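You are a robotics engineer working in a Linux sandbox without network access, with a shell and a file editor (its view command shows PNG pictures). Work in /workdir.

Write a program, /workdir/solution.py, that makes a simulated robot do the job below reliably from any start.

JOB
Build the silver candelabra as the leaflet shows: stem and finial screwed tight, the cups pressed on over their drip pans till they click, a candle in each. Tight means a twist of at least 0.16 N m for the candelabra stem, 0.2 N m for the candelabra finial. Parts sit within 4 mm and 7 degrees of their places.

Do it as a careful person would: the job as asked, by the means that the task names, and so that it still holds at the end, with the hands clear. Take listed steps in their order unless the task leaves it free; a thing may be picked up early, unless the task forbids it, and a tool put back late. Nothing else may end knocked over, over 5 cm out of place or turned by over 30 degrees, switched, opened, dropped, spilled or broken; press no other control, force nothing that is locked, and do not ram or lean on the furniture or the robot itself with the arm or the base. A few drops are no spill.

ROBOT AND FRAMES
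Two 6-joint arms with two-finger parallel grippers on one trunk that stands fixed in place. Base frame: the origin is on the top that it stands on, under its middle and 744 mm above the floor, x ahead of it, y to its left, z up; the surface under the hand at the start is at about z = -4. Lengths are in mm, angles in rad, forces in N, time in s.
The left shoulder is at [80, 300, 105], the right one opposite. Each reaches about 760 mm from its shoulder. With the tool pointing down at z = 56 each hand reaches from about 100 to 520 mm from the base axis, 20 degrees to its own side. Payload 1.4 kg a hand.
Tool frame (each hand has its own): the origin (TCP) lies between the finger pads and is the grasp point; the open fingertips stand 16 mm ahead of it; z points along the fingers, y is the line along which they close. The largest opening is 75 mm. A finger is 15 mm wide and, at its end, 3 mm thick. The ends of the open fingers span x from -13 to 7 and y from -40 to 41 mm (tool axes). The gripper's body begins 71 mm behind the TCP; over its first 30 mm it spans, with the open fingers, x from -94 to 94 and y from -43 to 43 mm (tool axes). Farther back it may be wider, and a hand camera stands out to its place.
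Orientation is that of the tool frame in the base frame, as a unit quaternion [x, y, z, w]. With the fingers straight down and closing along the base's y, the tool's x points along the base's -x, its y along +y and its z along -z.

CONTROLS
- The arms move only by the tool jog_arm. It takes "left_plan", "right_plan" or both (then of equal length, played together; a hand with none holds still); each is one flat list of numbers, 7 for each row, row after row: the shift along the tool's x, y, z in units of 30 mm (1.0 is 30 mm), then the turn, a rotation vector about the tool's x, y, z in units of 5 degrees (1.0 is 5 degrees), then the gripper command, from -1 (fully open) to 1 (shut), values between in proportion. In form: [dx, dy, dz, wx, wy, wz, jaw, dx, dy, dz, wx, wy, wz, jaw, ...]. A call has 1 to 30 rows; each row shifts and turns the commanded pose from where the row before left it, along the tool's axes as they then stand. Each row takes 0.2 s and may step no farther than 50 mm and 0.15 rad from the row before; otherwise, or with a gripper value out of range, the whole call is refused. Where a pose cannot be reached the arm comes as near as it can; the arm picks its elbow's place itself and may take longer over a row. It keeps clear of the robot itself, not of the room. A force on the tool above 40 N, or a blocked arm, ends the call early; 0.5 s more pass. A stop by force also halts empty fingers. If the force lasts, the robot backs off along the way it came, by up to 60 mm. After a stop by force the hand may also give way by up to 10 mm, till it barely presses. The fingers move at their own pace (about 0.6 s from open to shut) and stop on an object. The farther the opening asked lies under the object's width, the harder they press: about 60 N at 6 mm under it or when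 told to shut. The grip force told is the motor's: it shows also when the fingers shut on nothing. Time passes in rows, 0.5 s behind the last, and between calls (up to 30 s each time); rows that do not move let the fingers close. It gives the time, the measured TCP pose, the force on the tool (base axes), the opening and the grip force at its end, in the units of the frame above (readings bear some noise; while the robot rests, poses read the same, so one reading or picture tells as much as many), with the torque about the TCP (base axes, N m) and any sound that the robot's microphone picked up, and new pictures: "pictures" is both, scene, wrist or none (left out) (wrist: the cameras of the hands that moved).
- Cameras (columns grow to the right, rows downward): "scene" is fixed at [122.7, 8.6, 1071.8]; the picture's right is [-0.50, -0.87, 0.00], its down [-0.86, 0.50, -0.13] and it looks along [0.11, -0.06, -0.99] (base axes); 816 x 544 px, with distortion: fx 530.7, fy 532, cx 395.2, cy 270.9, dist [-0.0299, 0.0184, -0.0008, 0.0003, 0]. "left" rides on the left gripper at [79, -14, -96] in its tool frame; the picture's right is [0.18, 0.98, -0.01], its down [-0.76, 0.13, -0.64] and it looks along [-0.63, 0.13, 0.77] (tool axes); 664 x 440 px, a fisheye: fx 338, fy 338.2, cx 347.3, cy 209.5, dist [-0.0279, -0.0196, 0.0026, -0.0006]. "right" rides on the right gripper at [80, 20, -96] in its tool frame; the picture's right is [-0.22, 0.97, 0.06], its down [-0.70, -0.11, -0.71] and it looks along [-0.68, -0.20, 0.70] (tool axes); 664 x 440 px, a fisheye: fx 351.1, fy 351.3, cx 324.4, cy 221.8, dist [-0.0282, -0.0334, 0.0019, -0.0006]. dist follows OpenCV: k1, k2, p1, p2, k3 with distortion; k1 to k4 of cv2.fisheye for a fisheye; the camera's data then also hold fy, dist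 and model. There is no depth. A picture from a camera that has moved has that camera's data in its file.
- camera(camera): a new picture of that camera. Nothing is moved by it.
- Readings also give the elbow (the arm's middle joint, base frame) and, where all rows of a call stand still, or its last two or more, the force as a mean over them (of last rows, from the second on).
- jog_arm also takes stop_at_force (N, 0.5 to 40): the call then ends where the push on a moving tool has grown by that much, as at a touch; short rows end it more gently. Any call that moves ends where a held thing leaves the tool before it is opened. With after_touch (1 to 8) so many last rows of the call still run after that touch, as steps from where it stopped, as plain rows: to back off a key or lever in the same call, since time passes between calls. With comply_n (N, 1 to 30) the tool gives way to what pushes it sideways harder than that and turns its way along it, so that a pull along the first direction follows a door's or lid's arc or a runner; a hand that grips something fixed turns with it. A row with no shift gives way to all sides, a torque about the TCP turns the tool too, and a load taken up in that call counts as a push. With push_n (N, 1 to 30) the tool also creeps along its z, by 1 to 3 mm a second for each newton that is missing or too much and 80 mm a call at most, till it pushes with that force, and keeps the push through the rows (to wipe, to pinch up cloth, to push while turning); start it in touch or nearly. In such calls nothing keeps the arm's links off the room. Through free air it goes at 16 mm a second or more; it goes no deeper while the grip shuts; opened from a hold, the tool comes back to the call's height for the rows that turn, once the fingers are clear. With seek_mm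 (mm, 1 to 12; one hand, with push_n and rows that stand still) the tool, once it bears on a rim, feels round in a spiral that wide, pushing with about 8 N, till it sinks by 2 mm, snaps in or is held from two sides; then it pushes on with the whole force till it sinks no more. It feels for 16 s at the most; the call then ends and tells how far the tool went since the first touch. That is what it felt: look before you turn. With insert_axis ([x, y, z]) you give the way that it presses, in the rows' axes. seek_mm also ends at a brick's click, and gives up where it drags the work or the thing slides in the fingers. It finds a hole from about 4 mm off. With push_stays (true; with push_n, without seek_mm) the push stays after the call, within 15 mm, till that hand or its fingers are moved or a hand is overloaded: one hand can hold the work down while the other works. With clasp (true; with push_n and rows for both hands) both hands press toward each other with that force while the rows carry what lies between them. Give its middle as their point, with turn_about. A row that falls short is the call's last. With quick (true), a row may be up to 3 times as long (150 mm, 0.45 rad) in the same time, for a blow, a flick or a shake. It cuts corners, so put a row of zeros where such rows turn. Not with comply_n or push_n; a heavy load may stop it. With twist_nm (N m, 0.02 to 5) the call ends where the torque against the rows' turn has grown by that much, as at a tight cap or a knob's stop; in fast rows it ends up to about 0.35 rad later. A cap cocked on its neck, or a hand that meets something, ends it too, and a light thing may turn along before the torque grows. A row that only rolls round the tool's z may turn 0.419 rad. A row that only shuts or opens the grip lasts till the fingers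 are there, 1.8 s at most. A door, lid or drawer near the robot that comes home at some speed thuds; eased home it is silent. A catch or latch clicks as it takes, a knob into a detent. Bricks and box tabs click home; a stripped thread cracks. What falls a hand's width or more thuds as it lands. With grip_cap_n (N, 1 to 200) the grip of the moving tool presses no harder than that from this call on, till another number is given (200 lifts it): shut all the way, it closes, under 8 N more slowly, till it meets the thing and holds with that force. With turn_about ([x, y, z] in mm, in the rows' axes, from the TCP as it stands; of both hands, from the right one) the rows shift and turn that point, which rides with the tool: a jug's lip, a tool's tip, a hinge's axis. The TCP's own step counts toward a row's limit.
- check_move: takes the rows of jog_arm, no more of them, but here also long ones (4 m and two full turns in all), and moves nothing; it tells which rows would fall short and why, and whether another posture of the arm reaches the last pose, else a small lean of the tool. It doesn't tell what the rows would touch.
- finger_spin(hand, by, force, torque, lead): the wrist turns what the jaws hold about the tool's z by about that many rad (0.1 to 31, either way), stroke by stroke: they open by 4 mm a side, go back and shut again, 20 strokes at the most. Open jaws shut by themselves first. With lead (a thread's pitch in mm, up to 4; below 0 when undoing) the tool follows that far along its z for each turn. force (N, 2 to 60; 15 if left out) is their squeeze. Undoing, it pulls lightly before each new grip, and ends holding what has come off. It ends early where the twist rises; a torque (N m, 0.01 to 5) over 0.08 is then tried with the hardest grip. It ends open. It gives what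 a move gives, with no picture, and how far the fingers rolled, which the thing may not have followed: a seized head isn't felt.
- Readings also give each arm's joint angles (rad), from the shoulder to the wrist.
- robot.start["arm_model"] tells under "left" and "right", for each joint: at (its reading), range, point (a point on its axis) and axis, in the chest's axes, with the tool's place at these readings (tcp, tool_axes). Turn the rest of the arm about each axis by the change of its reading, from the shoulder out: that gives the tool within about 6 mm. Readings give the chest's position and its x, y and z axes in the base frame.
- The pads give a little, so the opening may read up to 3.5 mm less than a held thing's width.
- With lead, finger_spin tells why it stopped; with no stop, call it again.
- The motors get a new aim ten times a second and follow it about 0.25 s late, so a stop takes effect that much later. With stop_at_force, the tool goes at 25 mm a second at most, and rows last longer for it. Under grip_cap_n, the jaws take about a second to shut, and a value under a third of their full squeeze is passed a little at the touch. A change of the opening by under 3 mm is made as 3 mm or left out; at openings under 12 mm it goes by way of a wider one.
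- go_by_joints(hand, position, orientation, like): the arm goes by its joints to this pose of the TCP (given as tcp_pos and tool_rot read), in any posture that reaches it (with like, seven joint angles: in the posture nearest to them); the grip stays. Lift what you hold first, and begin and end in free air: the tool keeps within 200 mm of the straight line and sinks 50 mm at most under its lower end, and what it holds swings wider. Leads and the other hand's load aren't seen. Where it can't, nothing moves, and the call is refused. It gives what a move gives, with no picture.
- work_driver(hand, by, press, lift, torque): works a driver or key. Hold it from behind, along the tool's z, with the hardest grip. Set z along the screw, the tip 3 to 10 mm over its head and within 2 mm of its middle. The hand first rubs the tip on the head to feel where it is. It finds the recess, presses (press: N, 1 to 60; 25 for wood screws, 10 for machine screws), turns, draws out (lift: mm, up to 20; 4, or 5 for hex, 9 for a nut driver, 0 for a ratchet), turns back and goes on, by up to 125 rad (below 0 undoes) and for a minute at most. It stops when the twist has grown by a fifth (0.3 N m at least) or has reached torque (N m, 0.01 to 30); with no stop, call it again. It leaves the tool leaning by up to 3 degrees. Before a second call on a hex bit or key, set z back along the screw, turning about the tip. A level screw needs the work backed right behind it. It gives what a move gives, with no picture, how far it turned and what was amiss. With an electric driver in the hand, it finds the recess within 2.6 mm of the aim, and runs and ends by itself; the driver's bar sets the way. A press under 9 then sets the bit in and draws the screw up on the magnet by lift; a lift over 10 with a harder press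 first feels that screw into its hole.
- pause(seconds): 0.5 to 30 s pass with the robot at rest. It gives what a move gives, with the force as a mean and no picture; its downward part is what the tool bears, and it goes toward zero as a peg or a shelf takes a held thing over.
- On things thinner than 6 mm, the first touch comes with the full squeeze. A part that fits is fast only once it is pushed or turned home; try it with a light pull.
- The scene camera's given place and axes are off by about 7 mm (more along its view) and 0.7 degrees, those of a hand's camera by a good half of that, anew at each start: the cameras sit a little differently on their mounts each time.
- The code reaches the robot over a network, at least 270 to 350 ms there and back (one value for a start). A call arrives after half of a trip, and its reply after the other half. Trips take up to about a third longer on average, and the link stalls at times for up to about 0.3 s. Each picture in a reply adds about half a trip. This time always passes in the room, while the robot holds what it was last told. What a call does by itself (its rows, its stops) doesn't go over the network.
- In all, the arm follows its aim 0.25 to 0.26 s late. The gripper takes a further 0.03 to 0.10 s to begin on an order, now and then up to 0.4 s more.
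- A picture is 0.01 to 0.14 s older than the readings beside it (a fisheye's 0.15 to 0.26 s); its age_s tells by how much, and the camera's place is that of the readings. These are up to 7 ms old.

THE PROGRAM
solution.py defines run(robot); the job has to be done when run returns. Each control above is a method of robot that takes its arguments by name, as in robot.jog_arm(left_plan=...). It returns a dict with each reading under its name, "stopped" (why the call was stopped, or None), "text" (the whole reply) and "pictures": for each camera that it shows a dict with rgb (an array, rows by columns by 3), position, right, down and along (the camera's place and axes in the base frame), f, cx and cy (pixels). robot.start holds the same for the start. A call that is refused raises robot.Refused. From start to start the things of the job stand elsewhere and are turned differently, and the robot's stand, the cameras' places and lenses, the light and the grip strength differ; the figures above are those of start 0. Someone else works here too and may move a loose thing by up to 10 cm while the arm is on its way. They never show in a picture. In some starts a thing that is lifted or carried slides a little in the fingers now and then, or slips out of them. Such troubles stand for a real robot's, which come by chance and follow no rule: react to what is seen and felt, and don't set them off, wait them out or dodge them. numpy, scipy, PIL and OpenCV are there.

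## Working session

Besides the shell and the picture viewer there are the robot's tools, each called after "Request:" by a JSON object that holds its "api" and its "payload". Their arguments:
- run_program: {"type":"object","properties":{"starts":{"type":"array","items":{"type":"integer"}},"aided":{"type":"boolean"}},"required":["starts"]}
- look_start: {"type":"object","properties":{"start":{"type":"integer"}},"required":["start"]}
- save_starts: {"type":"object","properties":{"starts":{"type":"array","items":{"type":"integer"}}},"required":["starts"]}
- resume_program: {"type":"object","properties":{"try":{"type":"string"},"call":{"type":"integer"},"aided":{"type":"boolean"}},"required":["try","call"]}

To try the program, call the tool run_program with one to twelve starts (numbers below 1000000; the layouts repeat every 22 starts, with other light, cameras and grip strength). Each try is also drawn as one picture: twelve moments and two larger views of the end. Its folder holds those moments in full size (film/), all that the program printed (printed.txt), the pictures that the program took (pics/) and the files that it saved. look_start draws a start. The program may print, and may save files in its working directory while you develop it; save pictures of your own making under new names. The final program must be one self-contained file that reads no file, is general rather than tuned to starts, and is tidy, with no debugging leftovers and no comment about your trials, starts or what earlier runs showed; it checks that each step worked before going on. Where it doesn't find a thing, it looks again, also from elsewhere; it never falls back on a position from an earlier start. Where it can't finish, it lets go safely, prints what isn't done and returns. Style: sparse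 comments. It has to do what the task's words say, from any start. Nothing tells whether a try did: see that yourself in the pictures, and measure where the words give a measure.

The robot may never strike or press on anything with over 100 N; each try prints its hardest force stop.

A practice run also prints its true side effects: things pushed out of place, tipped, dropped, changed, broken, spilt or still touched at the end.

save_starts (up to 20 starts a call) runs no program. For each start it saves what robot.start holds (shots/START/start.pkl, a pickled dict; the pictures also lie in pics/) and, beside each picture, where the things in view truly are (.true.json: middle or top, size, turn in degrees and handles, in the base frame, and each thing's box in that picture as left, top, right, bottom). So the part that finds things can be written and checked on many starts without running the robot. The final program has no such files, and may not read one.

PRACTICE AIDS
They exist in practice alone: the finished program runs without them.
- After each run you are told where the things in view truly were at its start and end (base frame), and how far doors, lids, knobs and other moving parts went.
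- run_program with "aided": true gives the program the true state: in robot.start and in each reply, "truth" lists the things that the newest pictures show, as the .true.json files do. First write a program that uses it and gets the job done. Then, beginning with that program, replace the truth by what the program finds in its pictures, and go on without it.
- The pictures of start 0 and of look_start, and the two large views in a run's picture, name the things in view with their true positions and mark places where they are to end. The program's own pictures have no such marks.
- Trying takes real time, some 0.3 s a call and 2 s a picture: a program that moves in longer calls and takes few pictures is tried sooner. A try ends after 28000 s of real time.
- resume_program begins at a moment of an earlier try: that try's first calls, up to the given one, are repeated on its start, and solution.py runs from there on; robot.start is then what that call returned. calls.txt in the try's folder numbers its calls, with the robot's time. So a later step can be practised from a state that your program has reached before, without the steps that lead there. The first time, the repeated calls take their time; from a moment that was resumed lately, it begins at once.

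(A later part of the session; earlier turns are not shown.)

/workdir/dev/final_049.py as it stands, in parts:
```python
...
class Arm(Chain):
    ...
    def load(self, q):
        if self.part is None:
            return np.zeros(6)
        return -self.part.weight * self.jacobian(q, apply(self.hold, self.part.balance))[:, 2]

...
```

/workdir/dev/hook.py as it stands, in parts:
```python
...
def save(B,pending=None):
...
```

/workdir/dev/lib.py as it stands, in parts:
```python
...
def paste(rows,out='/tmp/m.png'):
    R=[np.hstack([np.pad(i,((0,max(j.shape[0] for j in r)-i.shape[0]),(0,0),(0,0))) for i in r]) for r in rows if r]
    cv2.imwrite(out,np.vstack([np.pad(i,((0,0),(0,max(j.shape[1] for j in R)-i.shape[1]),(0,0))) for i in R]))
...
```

Request:
{"api": "run_program", "payload": {"starts": [316,317,318,319,320,321,322,323,324,325,326,327]}}

```text
start 316: the program ran to its end; ended at 2555 s after 1094 calls; force stops 0; side effects: none; picture: runs/050_start316/film.png
truly, at the start (base frame, mm): candelabra foot middle [350.0, -130.0, 17.0], turned -101.0 degrees; candelabra hub middle [382.0, 79.0, 12.0], turned -123.0 degrees; candelabra arm middle [257.0, -59.0, 2.0], turned 157.0 degrees; drip pan middle [199.0, -296.0, 15.0], turned -99.0 degrees; red candle middle [176.0, -446.0, 48.0], turned 179.0 degrees; candelabra arm middle [303.0, 161.0, 14.0], turned 177.0 degrees; drip pan middle [278.0, -309.0, 15.0], turned 156.0 degrees; red candle middle [255.0, -459.0, 48.0], turned 69.0 degrees; candelabra arm middle [168.0, 121.0, 6.0], turned -116.0 degrees; drip pan middle [358.0, -321.0, 15.0], turned -155.0 degrees; red candle middle [334.0, -471.0, 48.0], turned -24.0 degrees; candelabra arm middle [525.0, 135.0,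 6.0], turned -19.0 degrees; drip pan middle [437.0, -333.0, 15.0], turned 42.0 degrees; red candle middle [413.0, -484.0, 48.0], turned 99.0 degrees; candelabra stem middle [216.0, -127.0, 7.0], turned -154.0 degrees; candelabra finial middle [427.0, -64.0, 7.0], turned 97.0 degrees
truly, at the end (base frame, mm): candelabra foot middle [349.0, -132.0, 17.0], turned -104.0 degrees; candelabra hub middle [348.0, -132.0, 123.0], turned -122.0 degrees; candelabra arm middle [381.0, -80.0, 143.0], turned 58.0 degrees; drip pan middle [431.0, -184.0, 161.0], turned -162.0 degrees; red candle middle [263.0, -80.0, 223.0], turned -35.0 degrees; candelabra arm middle [316.0, -184.0, 143.0], turned -122.0 degrees; drip pan middle [400.0, -50.0, 161.0], turned -134.0 degrees; red candle middle [401.0, -47.0, 223.0], turned 111.0 degrees; candelabra arm middle [297.0, -100.0, 143.0], turned 148.0 degrees; drip pan middle [266.0, -81.0, 161.0], turned -84.0 degrees; red candle middle [433.0, -185.0, 223.0], turned -23.0 degrees; candelabra arm middle [400.0, -165.0, 143.0], turned -32.0 degrees; drip pan middle [296.0, -214.0, 161.0], turned 36.0 degrees; red candle middle [293.0, -216.0, 223.0], turned 97.0 degrees; candelabra stem middle [349.0, -132.0, 87.0], turned 47.0 degrees; candelabra finial middle [349.0, -132.0, 168.0], turned 28.0 degrees
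The candelabra is built.

start 317: the program ran to its end; ended at 2942 s after 1259 calls; force stops 0; side effects: none; picture: runs/050_start317/film.png
truly, at the start (base frame, mm): candelabra foot middle [236.0, -341.0, 20.0], turned 87.0 degrees; candelabra hub middle [162.0, 181.0, 14.0], turned 104.0 degrees; candelabra arm middle [166.0, 45.0, 5.0], turned 14.0 degrees; drip pan middle [140.0, -486.0, 18.0], turned -23.0 degrees; red candle middle [117.0, -636.0, 52.0], turned 79.0 degrees; candelabra arm middle [339.0, -87.0, 13.0], turned -168.0 degrees; drip pan middle [219.0, -498.0, 18.0], turned -162.0 degrees; red candle middle [196.0, -648.0, 52.0], turned 129.0 degrees; candelabra arm middle [395.0, 0.0, 17.0], turned -101.0 degrees; drip pan middle [298.0, -510.0, 18.0], turned -34.0 degrees; red candle middle [275.0, -660.0, 52.0], turned -135.0 degrees; candelabra arm middle [473.0, -220.0, 5.0], turned -61.0 degrees; drip pan middle [377.0, -522.0, 18.0], turned -174.0 degrees; red candle middle [354.0, -672.0, 52.0], turned 66.0 degrees; candelabra stem middle [547.0, -22.0, 19.0], turned 103.0 degrees; candelabra finial middle [450.0, -324.0, 10.0], turned -151.0 degrees
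truly, at the end (base frame, mm): candelabra foot middle [341.0, -307.0, 20.0], turned 74.0 degrees; candelabra hub middle [340.0, -307.0, 127.0], turned 37.0 degrees; candelabra arm middle [291.0, -343.0, 146.0], turned -143.0 degrees; drip pan middle [417.0, -248.0, 164.0], turned 71.0 degrees; red candle middle [279.0, -228.0, 226.0], turned -150.0 degrees; candelabra arm middle [377.0, -356.0, 146.0], turned -53.0 degrees; drip pan middle [281.0, -230.0, 164.0], turned -30.0 degrees; red candle middle [259.0, -365.0, 226.0], turned -133.0 degrees; candelabra arm middle [303.0, -258.0, 146.0], turned 127.0 degrees; drip pan middle [399.0, -384.0, 164.0], turned -14.0 degrees; red candle middle [400.0, -386.0, 226.0], turned -20.0 degrees; candelabra arm middle [389.0, -270.0, 146.0], turned 37.0 degrees; drip pan middle [263.0, -365.0, 164.0], turned -149.0 degrees; red candle middle [419.0, -246.0, 226.0], turned 45.0 degrees; candelabra stem middle [341.0, -307.0, 90.0], turned 92.0 degrees; candelabra finial middle [341.0, -307.0, 172.0], turned 131.0 degrees
the right arm stopped: row 1 (row 1: the arm would meet the robot's body; short by 5.0 mm and 0.017 rad)
The candelabra is built.

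start 318: the program ran to its end; ended at 2671 s after 1122 calls; force stops 0; side effects: none; picture: runs/050_start318/film.png
truly, at the start (base frame, mm): candelabra foot middle [224.0, -158.0, 14.0], turned 129.0 degrees; candelabra hub middle [287.0, 38.0, 10.0], turned 97.0 degrees; candelabra arm middle [350.0, 165.0, 9.0], turned -92.0 degrees; drip pan middle [184.0, -325.0, 12.0], turned -76.0 degrees; red candle middle [200.0, -477.0, 46.0], turned 159.0 degrees; candelabra arm middle [114.0, -42.0, -1.0], turned 57.0 degrees; drip pan middle [264.0, -317.0, 12.0], turned 115.0 degrees; red candle middle [279.0, -468.0, 46.0], turned -35.0 degrees; candelabra arm middle [141.0, 139.0, 3.0], turned -135.0 degrees; drip pan middle [343.0, -309.0, 12.0], turned 64.0 degrees; red candle middle [359.0, -460.0, 46.0], turned 53.0 degrees; candelabra arm middle [478.0, 192.0, 6.0], turned 44.0 degrees; drip pan middle [423.0, -300.0, 12.0], turned 71.0 degrees; red candle middle [439.0, -451.0, 46.0], turned -69.0 degrees; candelabra stem middle [386.0, 48.0, 13.0], turned -121.0 degrees; candelabra finial middle [411.0, -43.0, 4.0], turned -15.0 degrees
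truly, at the end (base frame, mm): candelabra foot middle [331.0, -125.0, 14.0], turned 111.0 degrees; candelabra hub middle [330.0, -125.0, 121.0], turned 153.0 degrees; candelabra arm middle [276.0, -97.0, 140.0], turned 153.0 degrees; drip pan middle [245.0, -80.0, 158.0], turned 136.0 degrees; red candle middle [376.0, -36.0, 220.0], turned -168.0 degrees; candelabra arm middle [358.0, -71.0, 140.0], turned 63.0 degrees; drip pan middle [416.0, -170.0, 158.0], turned 160.0 degrees; red candle middle [242.0, -79.0, 220.0], turned 5.0 degrees; candelabra arm middle [384.0, -153.0, 140.0], turned -27.0 degrees; drip pan middle [286.0, -211.0, 158.0], turned 91.0 degrees; red candle middle [419.0, -171.0, 220.0], turned 30.0 degrees; candelabra arm middle [302.0, -179.0, 140.0], turned -117.0 degrees; drip pan middle [375.0, -39.0, 158.0], turned 132.0 degrees; red candle middle [284.0, -213.0, 220.0], turned -73.0 degrees; candelabra stem middle [331.0, -125.0, 84.0], turned -101.0 degrees; candelabra finial middle [331.0, -125.0, 166.0], turned 151.0 degrees
The candelabra is built.

start 319: the program ran to its end; ended at 2636 s after 1105 calls; force stops 0; side effects: none; picture: runs/050_start319/film.png
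truly, at the start (base frame, mm): candelabra foot middle [370.0, -104.0, 19.0], turned 98.0 degrees; candelabra hub middle [253.0, -135.0, 7.0], turned 56.0 degrees; candelabra arm middle [174.0, 59.0, 7.0], turned -106.0 degrees; drip pan middle [191.0, -273.0, 17.0], turned -106.0 degrees; candelabra arm middle [554.0, 165.0, 8.0], turned -34.0 degrees; drip pan middle [270.0, -285.0, 17.0], turned -64.0 degrees; red candle middle [247.0, -435.0, 51.0], turned -75.0 degrees; candelabra arm middle [204.0, 197.0, 8.0], turned 148.0 degrees; drip pan middle [350.0, -297.0, 17.0], turned -154.0 degrees; red candle middle [333.0, -421.0, 51.0], turned 96.0 degrees; candelabra arm middle [420.0, 70.0, 12.0], turned 36.0 degrees; drip pan middle [429.0, -310.0, 17.0], turned -99.0 degrees; red candle middle [405.0, -460.0, 51.0], turned -173.0 degrees; candelabra stem middle [501.0, 16.0, 14.0], turned -136.0 degrees; candelabra finial middle [293.0, 352.0, 17.0], turned 97.0 degrees; candle cup middle [91.0, -140.0, 9.0], turned 90.0 degrees
truly, at the end (base frame, mm): candelabra foot middle [369.0, -106.0, 19.0], turned 93.0 degrees; candelabra hub middle [368.0, -106.0, 126.0], turned 98.0 degrees; candelabra arm middle [377.0, -167.0, 145.0], turned -82.0 degrees; drip pan middle [383.0, -202.0, 163.0], turned -177.0 degrees; red candle middle [353.0, -8.0, 225.0], turned 71.0 degrees; candelabra arm middle [308.0, -115.0, 145.0], turned -172.0 degrees; drip pan middle [464.0, -92.0, 163.0], turned 6.0 degrees; red candle middle [382.0, -205.0, 225.0], turned -75.0 degrees; candelabra arm middle [359.0, -46.0, 145.0], turned 98.0 degrees; drip pan middle [354.0, -10.0, 163.0], turned -60.0 degrees; red candle middle [467.0, -92.0, 225.0], turned 134.0 degrees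; candelabra arm middle [429.0, -97.0, 145.0], turned 8.0 degrees; drip pan middle [273.0, -121.0, 163.0], turned -1.0 degrees; red candle middle [269.0, -121.0, 225.0], turned -148.0 degrees; candelabra stem middle [369.0, -106.0, 89.0], turned 44.0 degrees; candelabra finial middle [369.0, -106.0, 171.0], turned 92.0 degrees
the hub is gone
The candelabra is built.

start 320: the program ran to its end; ended at 2886 s after 1224 calls; force stops 0; side effects: none; picture: runs/050_start320/film.png
truly, at the start (base frame, mm): candelabra foot middle [358.0, -257.0, 15.0], turned 29.0 degrees; candelabra hub middle [380.0, -75.0, 10.0], turned -75.0 degrees; candelabra arm middle [203.0, 191.0, 3.0], turned 179.0 degrees; drip pan middle [296.0, -445.0, 13.0], turned 82.0 degrees; red candle middle [313.0, -597.0, 46.0], turned 33.0 degrees; candelabra arm middle [249.0, -93.0, 5.0], turned -163.0 degrees; drip pan middle [376.0, -437.0, 13.0], turned 150.0 degrees; red candle middle [392.0, -588.0, 46.0], turned 76.0 degrees; candelabra arm middle [293.0, -42.0, 10.0], turned 159.0 degrees; drip pan middle [455.0, -428.0, 13.0], turned 74.0 degrees; red candle middle [472.0, -579.0, 46.0], turned 111.0 degrees; candelabra arm middle [321.0, 50.0, 9.0], turned 114.0 degrees; drip pan middle [535.0, -419.0, 13.0], turned 149.0 degrees; red candle middle [551.0, -570.0, 46.0], turned 80.0 degrees; candelabra stem middle [383.0, 30.0, 15.0], turned 115.0 degrees; candelabra finial middle [110.0, 41.0, 5.0], turned -154.0 degrees
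truly, at the end (base frame, mm): candelabra foot middle [443.0, -273.0, 15.0], turned 27.0 degrees; candelabra hub middle [443.0, -273.0, 121.0], turned 152.0 degrees; candelabra arm middle [471.0, -219.0, 141.0], turned 62.0 degrees; drip pan middle [527.0, -319.0, 159.0], turned 40.0 degrees; red candle middle [355.0, -225.0, 221.0], turned 37.0 degrees; candelabra arm middle [389.0, -244.0, 141.0], turned 152.0 degrees; drip pan middle [397.0, -358.0, 159.0], turned 175.0 degrees; red candle middle [530.0, -320.0, 221.0], turned 67.0 degrees; candelabra arm middle [496.0, -302.0, 141.0], turned -28.0 degrees; drip pan middle [488.0, -187.0, 159.0], turned 54.0 degrees; red candle middle [487.0, -183.0, 221.0], turned 85.0 degrees; candelabra arm middle [413.0, -326.0, 141.0], turned -118.0 degrees; drip pan middle [358.0, -227.0, 159.0], turned 139.0 degrees; red candle middle [395.0, -360.0, 221.0], turned 66.0 degrees; candelabra stem middle [443.0, -273.0, 85.0], turned -82.0 degrees; candelabra finial middle [443.0, -273.0, 166.0], turned 131.0 degrees
the stem is gone
the cup is gone
The candelabra is built.

start 321: the program ran to its end; ended at 2488 s after 1049 calls; force stops 0; side effects: none; picture: runs/050_start321/film.png
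truly, at the start (base frame, mm): candelabra foot middle [391.0, -292.0, 14.0], turned 92.0 degrees; candelabra hub middle [233.0, -159.0, 2.0], turned -17.0 degrees; candelabra arm middle [176.0, -91.0, -1.0], turned 143.0 degrees; drip pan middle [260.0, -431.0, 12.0], turned 95.0 degrees; red candle middle [236.0, -579.0, 46.0], turned -158.0 degrees; candelabra arm middle [560.0, 109.0, -1.0], turned 130.0 degrees; drip pan middle [340.0, -428.0, 12.0], turned -88.0 degrees; red candle middle [345.0, -580.0, 46.0], turned -134.0 degrees; candelabra arm middle [417.0, -103.0, -1.0], turned 167.0 degrees; drip pan middle [420.0, -426.0, 12.0], turned -108.0 degrees; red candle middle [425.0, -578.0, 46.0], turned -26.0 degrees; candelabra arm middle [334.0, 57.0, 11.0], turned -123.0 degrees; drip pan middle [500.0, -423.0, 12.0], turned 71.0 degrees; red candle middle [505.0, -575.0, 46.0], turned 130.0 degrees; candelabra stem middle [509.0, -182.0, 5.0], turned -146.0 degrees; candelabra finial middle [167.0, -258.0, 4.0], turned -100.0 degrees
truly, at the end (base frame, mm): candelabra foot middle [389.0, -291.0, 14.0], turned 87.0 degrees; candelabra hub middle [389.0, -291.0, 121.0], turned -127.0 degrees; candelabra arm middle [426.0, -243.0, 140.0], turned 53.0 degrees; drip pan middle [311.0, -233.0, 158.0], turned 18.0 degrees; red candle middle [467.0, -352.0, 220.0], turned -163.0 degrees; candelabra arm middle [352.0, -340.0, 140.0], turned -127.0 degrees; drip pan middle [466.0, -351.0, 158.0], turned -95.0 degrees; red candle middle [308.0, -232.0, 220.0], turned -126.0 degrees; candelabra arm middle [437.0, -329.0, 140.0], turned -37.0 degrees; drip pan middle [330.0, -369.0, 158.0], turned 163.0 degrees; red candle middle [328.0, -370.0, 220.0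], turned -83.0 degrees; candelabra arm middle [340.0, -255.0, 140.0], turned 143.0 degrees; drip pan middle [448.0, -215.0, 158.0], turned 73.0 degrees; red candle middle [449.0, -212.0, 220.0], turned 107.0 degrees; candelabra stem middle [389.0, -291.0, 84.0], turned 109.0 degrees; candelabra finial middle [389.0, -291.0, 166.0], turned 174.0 degrees
The candelabra is built.

start 322: the program ran to its end; ended at 2545 s after 1085 calls; force stops 0; side effects: none; picture: runs/050_start322/film.png
truly, at the start (base frame, mm): candelabra foot middle [368.0, 77.0, 19.0], turned -101.0 degrees; candelabra hub middle [589.0, 394.0, 6.0], turned 46.0 degrees; candelabra arm middle [277.0, 271.0, 9.0], turned 91.0 degrees; drip pan middle [217.0, -57.0, 17.0], turned 28.0 degrees; red candle middle [186.0, -206.0, 50.0], turned -71.0 degrees; candelabra arm middle [163.0, 291.0, 4.0], turned -69.0 degrees; drip pan middle [295.0, -73.0, 17.0], turned 135.0 degrees; red candle middle [264.0, -222.0, 50.0], turned 106.0 degrees; candelabra arm middle [183.0, 516.0, 4.0], turned -145.0 degrees; drip pan middle [373.0, -89.0, 17.0], turned -112.0 degrees; red candle middle [355.0, -211.0, 50.0], turned -47.0 degrees; candelabra arm middle [400.0, 355.0, 12.0], turned -145.0 degrees; drip pan middle [452.0, -105.0, 17.0], turned -122.0 degrees; red candle middle [421.0, -254.0, 50.0], turned -14.0 degrees; candelabra stem middle [342.0, 221.0, 11.0], turned 149.0 degrees; candelabra finial middle [291.0, 194.0, 9.0], turned -38.0 degrees
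truly, at the end (base frame, mm): candelabra foot middle [367.0, 78.0, 19.0], turned -104.0 degrees; candelabra hub middle [366.0, 78.0, 125.0], turned 83.0 degrees; candelabra arm middle [374.0, 139.0, 145.0], turned 83.0 degrees; drip pan middle [463.0, 67.0, 163.0], turned 20.0 degrees; red candle middle [267.0, 91.0, 225.0], turned 11.0 degrees; candelabra arm middle [358.0, 18.0, 145.0], turned -97.0 degrees; drip pan middle [271.0, 91.0, 163.0], turned 113.0 degrees; red candle middle [379.0, 178.0, 225.0], turned -174.0 degrees; candelabra arm middle [306.0, 86.0, 145.0], turned 173.0 degrees; drip pan middle [379.0, 174.0, 163.0], turned -139.0 degrees; red candle middle [465.0, 66.0, 225.0], turned -25.0 degrees; candelabra arm middle [427.0, 71.0, 145.0], turned -7.0 degrees; drip pan middle [354.0, -18.0, 163.0], turned -90.0 degrees; red candle middle [353.0, -21.0, 225.0], turned 10.0 degrees; candelabra stem middle [367.0, 78.0, 89.0], turned 75.0 degrees; candelabra finial middle [367.0, 78.0, 170.0], turned 140.0 degrees
the arm is gone
The candelabra is built.

start 323: the program ran to its end; ended at 2942 s after 1152 calls; force stops 0; side effects: none; picture: runs/050_start323/film.png
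truly, at the start (base frame, mm): candelabra foot middle [368.0, -191.0, 16.0], turned 140.0 degrees; candelabra hub middle [402.0, -33.0, 7.0], turned 164.0 degrees; candelabra arm middle [235.0, 160.0, 12.0], turned -179.0 degrees; drip pan middle [252.0, -373.0, 14.0], turned -154.0 degrees; red candle middle [261.0, -524.0, 47.0], turned 39.0 degrees; candelabra arm middle [212.0, 21.0, 8.0], turned 107.0 degrees; drip pan middle [331.0, -368.0, 14.0], turned -71.0 degrees; red candle middle [341.0, -520.0, 47.0], turned -55.0 degrees; candelabra arm middle [439.0, 167.0, 11.0], turned -166.0 degrees; drip pan middle [411.0, -363.0, 14.0], turned 77.0 degrees; red candle middle [421.0, -515.0, 47.0], turned 122.0 degrees; candelabra arm middle [435.0, 207.0, 32.0], turned 6.0 degrees; drip pan middle [491.0, -358.0, 14.0], turned -155.0 degrees; red candle middle [496.0, -482.0, 47.0], turned 102.0 degrees; candelabra stem middle [88.0, 89.0, 7.0], turned -174.0 degrees; candelabra finial middle [561.0, 121.0, 6.0], turned 57.0 degrees
truly, at the end (base frame, mm): candelabra foot middle [365.0, -192.0, 16.0], turned 135.0 degrees; candelabra hub middle [364.0, -192.0, 123.0], turned -177.0 degrees; candelabra arm middle [303.0, -195.0, 142.0], turned -177.0 degrees; drip pan middle [461.0, -187.0, 160.0], turned -81.0 degrees; red candle middle [261.0, -524.0, 47.0], turned 39.0 degrees; candelabra arm middle [425.0, -189.0, 142.0], turned 3.0 degrees; drip pan middle [359.0, -95.0, 160.0], turned 25.0 degrees; red candle middle [341.0, -520.0, 47.0], turned -55.0 degrees; candelabra arm middle [360.0, -131.0, 142.0], turned 93.0 degrees; drip pan middle [267.0, -198.0, 160.0], turned 6.0 degrees; red candle middle [421.0, -515.0, 47.0], turned 122.0 degrees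; candelabra arm middle [367.0, -253.0, 142.0], turned -87.0 degrees; drip pan middle [370.0, -289.0, 160.0], turned 177.0 degrees; red candle middle [496.0, -482.0, 47.0], turned 102.0 degrees; candelabra stem middle [365.0, -192.0, 86.0], turned -78.0 degrees; candelabra finial middle [365.0, -192.0, 167.0], turned -176.0 degrees
the left arm stopped: row 1 (row 1: the arm would meet the other arm; short by 15.0 mm and 0.07 rad)
the cup is gone
Stopped, as no hand can move the cup.
Not done: 4 candle, 1 cup.

start 324: the program ran to its end; ended at 2578 s after 1081 calls; force stops 0; side effects: none; picture: runs/050_start324/film.png
truly, at the start (base frame, mm): candelabra foot middle [359.0, -339.0, 15.0], turned -63.0 degrees; candelabra hub middle [315.0, -124.0, 10.0], turned 63.0 degrees; drip pan middle [152.0, -456.0, 13.0], turned 73.0 degrees; red candle middle [138.0, -607.0, 46.0], turned 46.0 degrees; candelabra arm middle [113.0, -45.0, 0.0], turned -37.0 degrees; drip pan middle [231.0, -463.0, 13.0], turned -128.0 degrees; red candle middle [218.0, -614.0, 46.0], turned -167.0 degrees; candelabra arm middle [488.0, -126.0, 8.0], turned 156.0 degrees; drip pan middle [311.0, -470.0, 13.0], turned 106.0 degrees; red candle middle [298.0, -621.0, 46.0], turned -4.0 degrees; candelabra arm middle [432.0, -246.0, 0.0], turned -28.0 degrees; drip pan middle [391.0, -477.0, 13.0], turned -5.0 degrees; red candle middle [371.0, -600.0, 46.0], turned -116.0 degrees; candelabra stem middle [238.0, -235.0, 6.0], turned -167.0 degrees; candelabra finial middle [324.0, -31.0, 13.0], turned -95.0 degrees; candle cup middle [249.0, -537.0, 12.0], turned -37.0 degrees
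truly, at the end (base frame, mm): candelabra foot middle [353.0, -339.0, 15.0], turned -71.0 degrees; candelabra hub middle [353.0, -339.0, 121.0], turned 47.0 degrees; candelabra arm middle [311.0, -384.0, 141.0], turned -133.0 degrees; drip pan middle [419.0, -269.0, 159.0], turned 173.0 degrees; red candle middle [279.0, -272.0, 221.0], turned -175.0 degrees; candelabra arm middle [308.0, -298.0, 141.0], turned 137.0 degrees; drip pan middle [287.0, -410.0, 159.0], turned -94.0 degrees; red candle middle [425.0, -408.0, 221.0], turned 170.0 degrees; candelabra arm middle [397.0, -381.0, 141.0], turned -43.0 degrees; drip pan middle [282.0, -274.0, 159.0], turned 113.0 degrees; red candle middle [284.0, -412.0, 221.0], turned -64.0 degrees; candelabra arm middle [394.0, -295.0, 141.0], turned 47.0 degrees; drip pan middle [424.0, -405.0, 159.0], turned -78.0 degrees; red candle middle [421.0, -266.0, 221.0], turned -12.0 degrees; candelabra stem middle [353.0, -339.0, 85.0], turned 105.0 degrees; candelabra finial middle [353.0, -339.0, 166.0], turned 156.0 degrees
The candelabra is built.

start 325: the program ran to its end; ended at 2908 s after 1230 calls; force stops 0; side effects: none; picture: runs/050_start325/film.png
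truly, at the start (base frame, mm): candelabra foot middle [323.0, -294.0, 20.0], turned -149.0 degrees; candelabra hub middle [487.0, -45.0, 15.0], turned 77.0 degrees; candelabra arm middle [332.0, 22.0, 13.0], turned -172.0 degrees; drip pan middle [274.0, -451.0, 18.0], turned 94.0 degrees; red candle middle [317.0, -597.0, 51.0], turned -117.0 degrees; candelabra arm middle [347.0, -120.0, 5.0], turned -121.0 degrees; drip pan middle [351.0, -429.0, 18.0], turned -86.0 degrees; red candle middle [394.0, -574.0, 51.0], turned 28.0 degrees; candelabra arm middle [180.0, 70.0, 10.0], turned 17.0 degrees; drip pan middle [428.0, -406.0, 18.0], turned -74.0 degrees; red candle middle [471.0, -552.0, 51.0], turned 19.0 degrees; candelabra arm middle [461.0, -133.0, 5.0], turned -179.0 degrees; drip pan middle [504.0, -383.0, 18.0], turned -147.0 degrees; red candle middle [547.0, -529.0, 51.0], turned 173.0 degrees; candelabra stem middle [452.0, 24.0, 18.0], turned 146.0 degrees; candelabra finial middle [181.0, -58.0, 11.0], turned 138.0 degrees
truly, at the end (base frame, mm): candelabra foot middle [348.0, -236.0, 20.0], turned -164.0 degrees; candelabra hub middle [348.0, -236.0, 126.0], turned 61.0 degrees; candelabra arm middle [377.0, -182.0, 146.0], turned 61.0 degrees; drip pan middle [433.0, -283.0, 164.0], turned -172.0 degrees; red candle middle [299.0, -323.0, 226.0], turned -133.0 degrees; candelabra arm middle [318.0, -289.0, 146.0], turned -119.0 degrees; drip pan middle [301.0, -321.0, 164.0], turned -62.0 degrees; red candle middle [435.0, -284.0, 226.0], turned 28.0 degrees; candelabra arm middle [401.0, -265.0, 146.0], turned -29.0 degrees; drip pan middle [263.0, -190.0, 164.0], turned -44.0 degrees; red candle middle [259.0, -189.0, 226.0], turned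 35.0 degrees; candelabra arm middle [294.0, -207.0, 146.0], turned 151.0 degrees; drip pan middle [395.0, -151.0, 164.0], turned -148.0 degrees; red candle middle [396.0, -148.0, 226.0], turned -160.0 degrees; candelabra stem middle [348.0, -236.0, 90.0], turned -135.0 degrees; candelabra finial middle [348.0, -236.0, 171.0], turned 177.0 degrees
the arm sits badly in the fingers
the arm sits badly in the fingers
the pan does not sit right
The candelabra is built.

start 326: the program ran to its end; ended at 2893 s after 1170 calls; force stops 0; side effects: none; picture: runs/050_start326/film.png
truly, at the start (base frame, mm): candelabra foot middle [271.0, -206.0, 22.0], turned -157.0 degrees; candelabra hub middle [432.0, -155.0, 9.0], turned -103.0 degrees; candelabra arm middle [169.0, -32.0, 11.0], turned -132.0 degrees; drip pan middle [259.0, -470.0, 20.0], turned 148.0 degrees; red candle middle [292.0, -619.0, 53.0], turned -52.0 degrees; candelabra arm middle [327.0, 50.0, 19.0], turned -75.0 degrees; drip pan middle [337.0, -453.0, 20.0], turned 52.0 degrees; red candle middle [370.0, -601.0, 53.0], turned 57.0 degrees; candelabra arm middle [458.0, 104.0, 35.0], turned -87.0 degrees; drip pan middle [416.0, -436.0, 20.0], turned -22.0 degrees; red candle middle [448.0, -584.0, 53.0], turned 166.0 degrees; candelabra arm middle [411.0, -52.0, 15.0], turned 154.0 degrees; drip pan middle [494.0, -418.0, 20.0], turned -125.0 degrees; red candle middle [526.0, -567.0, 53.0], turned 130.0 degrees; candelabra stem middle [295.0, -70.0, 20.0], turned 97.0 degrees; candelabra finial middle [528.0, 93.0, 12.0], turned 65.0 degrees
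truly, at the end (base frame, mm): candelabra foot middle [329.0, -207.0, 22.0], turned -168.0 degrees; candelabra hub middle [329.0, -207.0, 128.0], turned -126.0 degrees; candelabra arm middle [280.0, -171.0, 148.0], turned 144.0 degrees; drip pan middle [270.0, -285.0, 166.0], turned -147.0 degrees; red candle middle [388.0, -126.0, 228.0], turned -26.0 degrees; candelabra arm middle [378.0, -243.0, 148.0], turned -36.0 degrees; drip pan middle [251.0, -150.0, 166.0], turned 103.0 degrees; red candle middle [409.0, -266.0, 228.0], turned 68.0 degrees; candelabra arm middle [292.0, -256.0, 148.0], turned -126.0 degrees; drip pan middle [386.0, -129.0, 166.0], turned 18.0 degrees; red candle middle [248.0, -149.0, 228.0], turned -154.0 degrees; candelabra arm middle [365.0, -158.0, 148.0], turned 54.0 degrees; drip pan middle [407.0, -264.0, 166.0], turned -56.0 degrees; red candle middle [268.0, -286.0, 228.0], turned 137.0 degrees; candelabra stem middle [329.0, -207.0, 92.0], turned 157.0 degrees; candelabra finial middle [329.0, -207.0, 173.0], turned -172.0 degrees
the arm is gone
the cup is gone
the cup is gone
The candelabra is built.

start 327: the program ran to its end; ended at 2657 s after 1106 calls; force stops 0; side effects: none; picture: runs/050_start327/film.png
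truly, at the start (base frame, mm): candelabra foot middle [345.0, -202.0, 16.0], turned 124.0 degrees; candelabra hub middle [281.0, 221.0, 11.0], turned 166.0 degrees; candelabra arm middle [122.0, 20.0, 1.0], turned -16.0 degrees; drip pan middle [155.0, -426.0, 14.0], turned -164.0 degrees; red candle middle [142.0, -578.0, 47.0], turned 27.0 degrees; candelabra arm middle [243.0, 43.0, 9.0], turned 177.0 degrees; drip pan middle [235.0, -433.0, 14.0], turned -118.0 degrees; red candle middle [222.0, -584.0, 47.0], turned 77.0 degrees; candelabra arm middle [465.0, -17.0, 11.0], turned -87.0 degrees; drip pan middle [315.0, -440.0, 14.0], turned -153.0 degrees; red candle middle [302.0, -591.0, 47.0], turned 20.0 degrees; candelabra arm middle [216.0, -86.0, 4.0], turned -105.0 degrees; drip pan middle [394.0, -447.0, 14.0], turned 88.0 degrees; red candle middle [381.0, -598.0, 47.0], turned 114.0 degrees; candelabra stem middle [526.0, 81.0, 14.0], turned 20.0 degrees; candelabra finial middle [490.0, 150.0, 5.0], turned 79.0 degrees
truly, at the end (base frame, mm): candelabra foot middle [335.0, -203.0, 16.0], turned 113.0 degrees; candelabra hub middle [335.0, -204.0, 122.0], turned 92.0 degrees; candelabra arm middle [337.0, -265.0, 142.0], turned -88.0 degrees; drip pan middle [238.0, -208.0, 160.0], turned -43.0 degrees; red candle middle [435.0, -201.0, 222.0], turned 46.0 degrees; candelabra arm middle [396.0, -202.0, 142.0], turned 2.0 degrees; drip pan middle [339.0, -300.0, 160.0], turned -50.0 degrees; red candle middle [338.0, -303.0, 222.0], turned 52.0 degrees; candelabra arm middle [333.0, -143.0, 142.0], turned 92.0 degrees; drip pan middle [432.0, -201.0, 160.0], turned -108.0 degrees; red candle middle [332.0, -104.0, 222.0], turned 15.0 degrees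; candelabra arm middle [274.0, -206.0, 142.0], turned -178.0 degrees; drip pan middle [333.0, -106.0, 160.0], turned -167.0 degrees; red candle middle [236.0, -208.0, 222.0], turned 128.0 degrees; candelabra stem middle [335.0, -203.0, 86.0], turned 148.0 degrees; candelabra finial middle [335.0, -203.0, 167.0], turned 152.0 degrees
The candelabra is built.
```

```bash
cd /workdir; export OMP_NUM_THREADS=1; python3 - <<'E'
from PIL import Image,ImageDraw
import glob,json
fs=sorted(glob.glob('/workdir/runs/050_start323/pics/*.png'),key=lambda s:int(s.split('/')[-1].split('_')[0]))[-12:]
M=Image.new('RGB',(4*400,3*266))
for k,f in enumerate(fs):
    im=Image.open(f).convert('RGB').resize((400,266),Image.LANCZOS);d=json.load(open(f[:-4]+'.json'));ImageDraw.Draw(im).text((3,3),f.split('/')[-1]+str(d['position']),fill='yellow');M.paste(im,(k%4*400,k//4*266))
M.save('/tmp/m.png')
E
```

```text
(no output)
```

View /workdir/runs/050_start323/film.png

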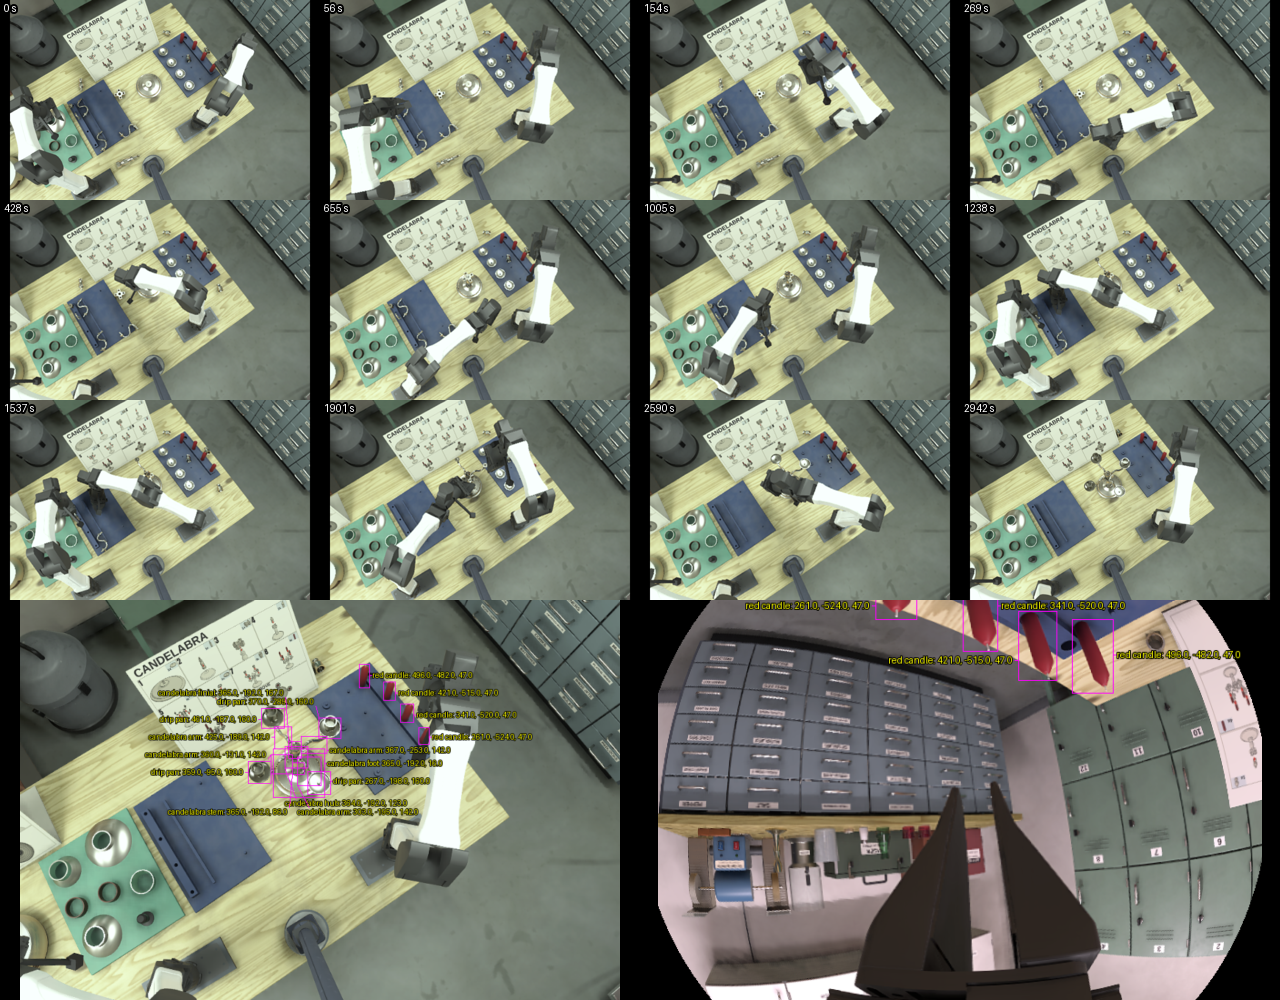

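View /tmp/m.png

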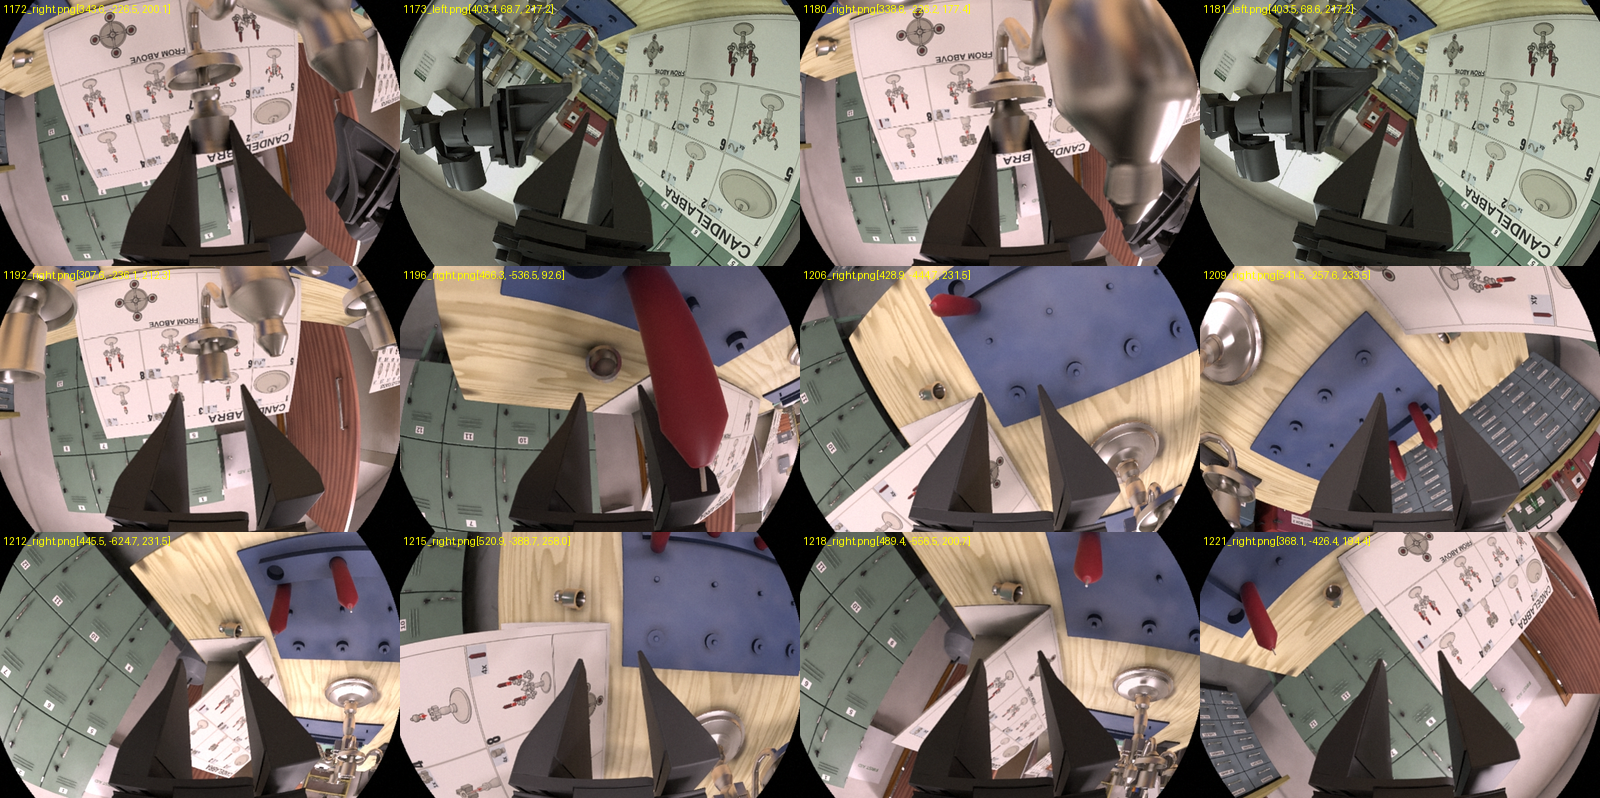

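Request:
{"api": "save_starts", "payload": {"starts": [323]}}

```text
shots/323: start.pkl, pics/000_scene.true.json, pics/000_right.true.json, pics/000_left.true.json
```

```bash
cd /workdir; sed -n 60,135p src/50_room.py; sed -n 222,286p src/50_room.py; grep -n "def heights" -A32 src/56_ground.py
```

```text
    return [*hand_bodies(view.pose @ inv(arm.mount), view.openings[0]), (Balls(balls[:14], radii[:14]), np.eye(4)),
            *hand_bodies(other.forward(view.joints[1]), view.openings[1]),
            (Balls(*arm_balls(other, view.joints[1])), np.eye(4))]


class Room:
    """The table, the parts on it, and all else as a map of heights."""
    CELL, CORNER, SIZE = 8.0, np.array([-120.0, -920.0]), (124, 214)

    def __init__(self, arms):
        self.arms, self.parts, self.fixtures, self.rng = arms, [], [Part("mast", np.eye(4))], np.random.default_rng(1)
        ahead, self.inland = table_grid(self.CELL, 0)[..., 0], None
        self.set_map(0.0, np.where(ahead > 540, 300, 112) * (ahead > 60))

    def set_map(self, table, heights):
        self.table, self.heights = table, heights
        solid = (np.arange(48) + 0.5) * self.CELL < heights[..., None]
        solid[0, 0, 0] = True
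        self.gap = np.float32(ndimage.distance_transform_edt(~solid) - 0.5 * ndimage.distance_transform_edt(solid)) * self.CELL

    @contextlib.contextmanager
    def imagining(self, parts):
        real, self.parts = self.parts, parts
        try:
            yield
        finally:
            self.parts = real

    def cells(self, P):
        at = ((P - [*self.CORNER, self.table]) / self.CELL).astype(int)
        return tuple(np.moveaxis(np.clip(at, 0, np.array(self.gap.shape) - 1), -1, 0))

    def distance(self, P, reach, parts):
        """Distance from points to the nearest thing; beyond their reach it may be too large."""
        d = np.minimum(self.gap[self.cells(P)], P[..., 2] - self.table)
        bottom = P[..., 2] - reach
        at = np.nonzero(bottom < max((p.top for p in parts), default=0))
        order = np.argsort(bottom[at])
        at = tuple(a[order] for a in at)
        X, bottom, reach, least = P[at], bottom[at], np.broadcast_to(reach, d.shape)[at], d[at]
        for part in parts:
            offset = X[:np.searchsorted(bottom, part.top)] - part.centre
            near = np.nonzero(offset[:, 0] ** 2 + offset[:, 1] ** 2 < (part.breadth + reach[:len(offset)]) ** 2)[0]
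            if len(near):
                least[near] = np.minimum(least[near], part.shape.distance((X[near] - part.pose[:3, 3]) @ part.pose[:3, :3]))
        d[at] = least
        return d

    def bed(self, part):
        """Lets a loose part down on what it lies on."""
        steps = np.arange(-7, 4, 0.5)[:, None] * UP
        clear = self.distance(apply(part.pose, part.shape.sparse) + steps[:, None], 10, self.fixtures).min(1) > -0.3
        if clear.any() and not clear[0]:
            part.pose = shifted(part.pose, steps[clear.argmax()])

    def grounding(self, tools, width):
        """1 where the spot that the fingers take lies on something, down to 0 where it is well in the air."""
        return np.clip((8 + width / 2 - self.distance(apply(tools, 12.5 * UP), 40, self.fixtures)) / 5, 0, 1)

    def sight(self, point, eyes, parts):
        """The least room along the lines from the point to the eyes."""
        return self.distance(point + (eyes - point)[:, None] * np.linspace(0.1, 0.8, 12)[:, None], 20, parts).min(1)

    def clearance(self, arm, Q, opening, parts=None, now=False, swift=False):
        """Room around the arm in each posture, in units of what is needed; under 0 it touches.

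        Unless it is for now, the hand is empty and the other arm parked. Swift moves need more room at the fingers."""
        parts = [p for p in self.parts if p is not arm.part] if parts is None else parts
        tool = arm.forward(Q)
        finger = FINGER_POINTS + np.broadcast_to(opening, len(Q))[:, None, None] * [0, 0.5, 0]
        balls, radii = arm_balls(arm, Q)
        points = [balls[:, 8:], apply(tool, finger), apply(tool, finger * [1, -1, 1])]
        need = [np.where(radii[8:] > 30, 10, 6), *[np.maximum(1 + 0.06 * norm(FINGER_POINTS - 16 * UP), 7 * swift)] * 2]
        if now and arm.part is not None:
            points.append(apply(tool @ arm.hold, arm.part.shape.sparse[::3]))
            need.append(np.full(points[-1].shape[1], 6))


def crowding(clearance):
    return np.maximum(2.5 - clearance, 0) ** 2 / 3 + 8 * np.maximum(0.3 - clearance, 0)


def lowest(tool, opening):
    """The height of the hand's lowest corner."""
    x, y, z, height = np.moveaxis(tool[..., 2, :], -1, 0)
    return height + (np.stack([x, -abs(y), z], -1) @ HAND_CORNERS.T).min(-1) - abs(y) * opening / 2


def lies(pose):
    return 0.6 < tilt(pose) < 2.5


def wedge(tool):
    """Where one finger is much the lower, the shift that brings it close up to the part."""
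    return 4.5 * np.sign(tool[..., 2:3, 1]) * np.clip(4 * abs(tool[..., 2:3, 1]) - 1, 0, 1) * tool[..., :3, 1]


def hold_costs(room, arm, part, pose, lift, wanted=slice(None), holds=None, roughly=False, margin=0.0):
    """What it costs this arm to have the part at that pose in each grasp, and to come and go."""
    grasps = GRASPS[part.kind]
    opening, itself, wedging = np.array([0 if arm.part is None else arm.opening + 12]), [], 1
    if holds is None:
        holds, opening, itself = grasps.poses[wanted], grasps.opening[wanted], [Part(part.kind, pose)]
        wedging = ~grasps.proper[wanted][:, None]
    tool = pose @ holds
    grounding = room.grounding(tool, grasps.width[0]) if lies(pose) else np.zeros(tool.shape[:2])
    tool[..., :3, 3] += wedge(tool) * (wedging * grounding)[..., None]
    height = lowest(tool, opening[:, None]) - room.table
    at = (tool[..., 2, 2] < 0.2) & (height > -3)
    Q, cost = np.zeros((3, *at.shape, 6)), np.full(at.shape, np.inf)
    Q[:, at] = arm.inverse(np.stack([tool[at], tool[at] @ BACK, shifted(tool[at], lift)]))
    roll = abs(tool[at][:, 2, 1]) * lies(pose)
    cost[at] = strain(Q[:, at], margin).max(0)
    cost[at] += ((roll / 0.35) ** 2 + 100 * np.maximum(roll - 0.75, 0)) * np.maximum(grounding[at] ** 3, 0.35)
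    if roughly:
        return cost + crowding(height)
    others = [p for p in room.parts if p is not part and norm(p.centre - pose[:3, 3]) < 450]
    for q, parts in ((Q[0], others + itself), (Q[1], others), (Q[2], others)):
        places = np.argwhere(cost < HOPELESS)
        for start in range(0, len(places), 100):
            at = tuple(places[start:start + 100].T)
            cost[at] += crowding(room.clearance(arm, q[at], opening[at[0]], parts) - 7 * margin)
    return np.where(cost < HOPELESS, cost, np.inf)


def passing_cost(giver, given, taken, width):
    """The cost of passing a part from hand to hand between those tool poses."""
    def gap(mine, theirs, radii):
        between = cdist(apply(other, theirs).reshape(-1, 3), mine).reshape(*other.shape[:-2], len(mine), -1)
        return (between - np.add.outer(radii, radii)).min((-2, -1))

    other = inv(given) @ taken
    fingers = gap(*[np.vstack([(PADS + [0, width / 2 + spare, 0]) * [1, s, 1] for s in (-1, 1)]) for spare in (0, 9)], 0)
    bodies = gap(*[HAND_BALLS[:, :3] * [1, s * giver.side, 1] for s in (1, -1)], HAND_BALLS[:, 3])
    crossed = np.maximum(giver.side * other[..., 1, 2], 0) ** 2 + np.maximum(-giver.side * other[..., 2, 1], 0) ** 2
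    return DETOUR + (24 / (fingers + 1)) ** 3 + crowding(bodies / 8 - 1.5) + ((tilt(other) - 1.75) / 0.65) ** 2 + 3 * crossed


def lift_for(part):
    """How far a part goes straight up before it is free."""
    return 35 if tilt(part.pose) < 0.5 and (part.kind in ("arm", "candle") or part.centre[2] > 70) else 14
182:    def heights(self, parts):
183-        """How high the things may be that are no business of the robot's: those on the mats, and the leaflets."""
184-        thin = int(Room.CELL / STEP)
185-        on_mats = self.on_mats & ~footprint(parts, 8)
186-        inside = ndimage.distance_transform_edt(grown(grown(ndimage.binary_fill_holes(on_mats), -6), 6)) * STEP
187-        large = self.covered(parts, 100)
188-        rows = np.arange(len(large))[:, None]
189-        depth = (rows - np.maximum.accumulate(np.where(large, 0, rows))) * STEP
190-        leaning = np.where(table_grid(STEP, 0)[..., 0] > 380, np.minimum(15 + 2.5 * depth, 270), 110)
191-        heights = np.maximum(large * leaning, (inside > 0) * np.minimum(35 + 3 * inside, 85))
192-        return heights.reshape(Room.SIZE[0], thin, -1, thin).max((1, 3))
193-
194-
195-def best_views(views, point, count):
196-    """Views that show the point well and from different sides."""
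197-    merit = np.array([np.sqrt(from_above(v, point + 12 * np.array([[[1, 0, 0], [-1, 1, 0], [-1, -1, 0], UP]]))[1]).mean()
198-                      / norm(v.eye - point) ** 0.5 for v in views])
199-    ways, chosen = unit([v.eye - point for v in views]), []
200-    while len(chosen) < count and merit.max() > 1e-6:
201-        chosen.append(merit.argmax())
202-        merit *= np.minimum(1, norm(ways - ways[chosen[-1]]) / 0.5) ** 0.5
203-    return [views[k] for k in chosen]
```

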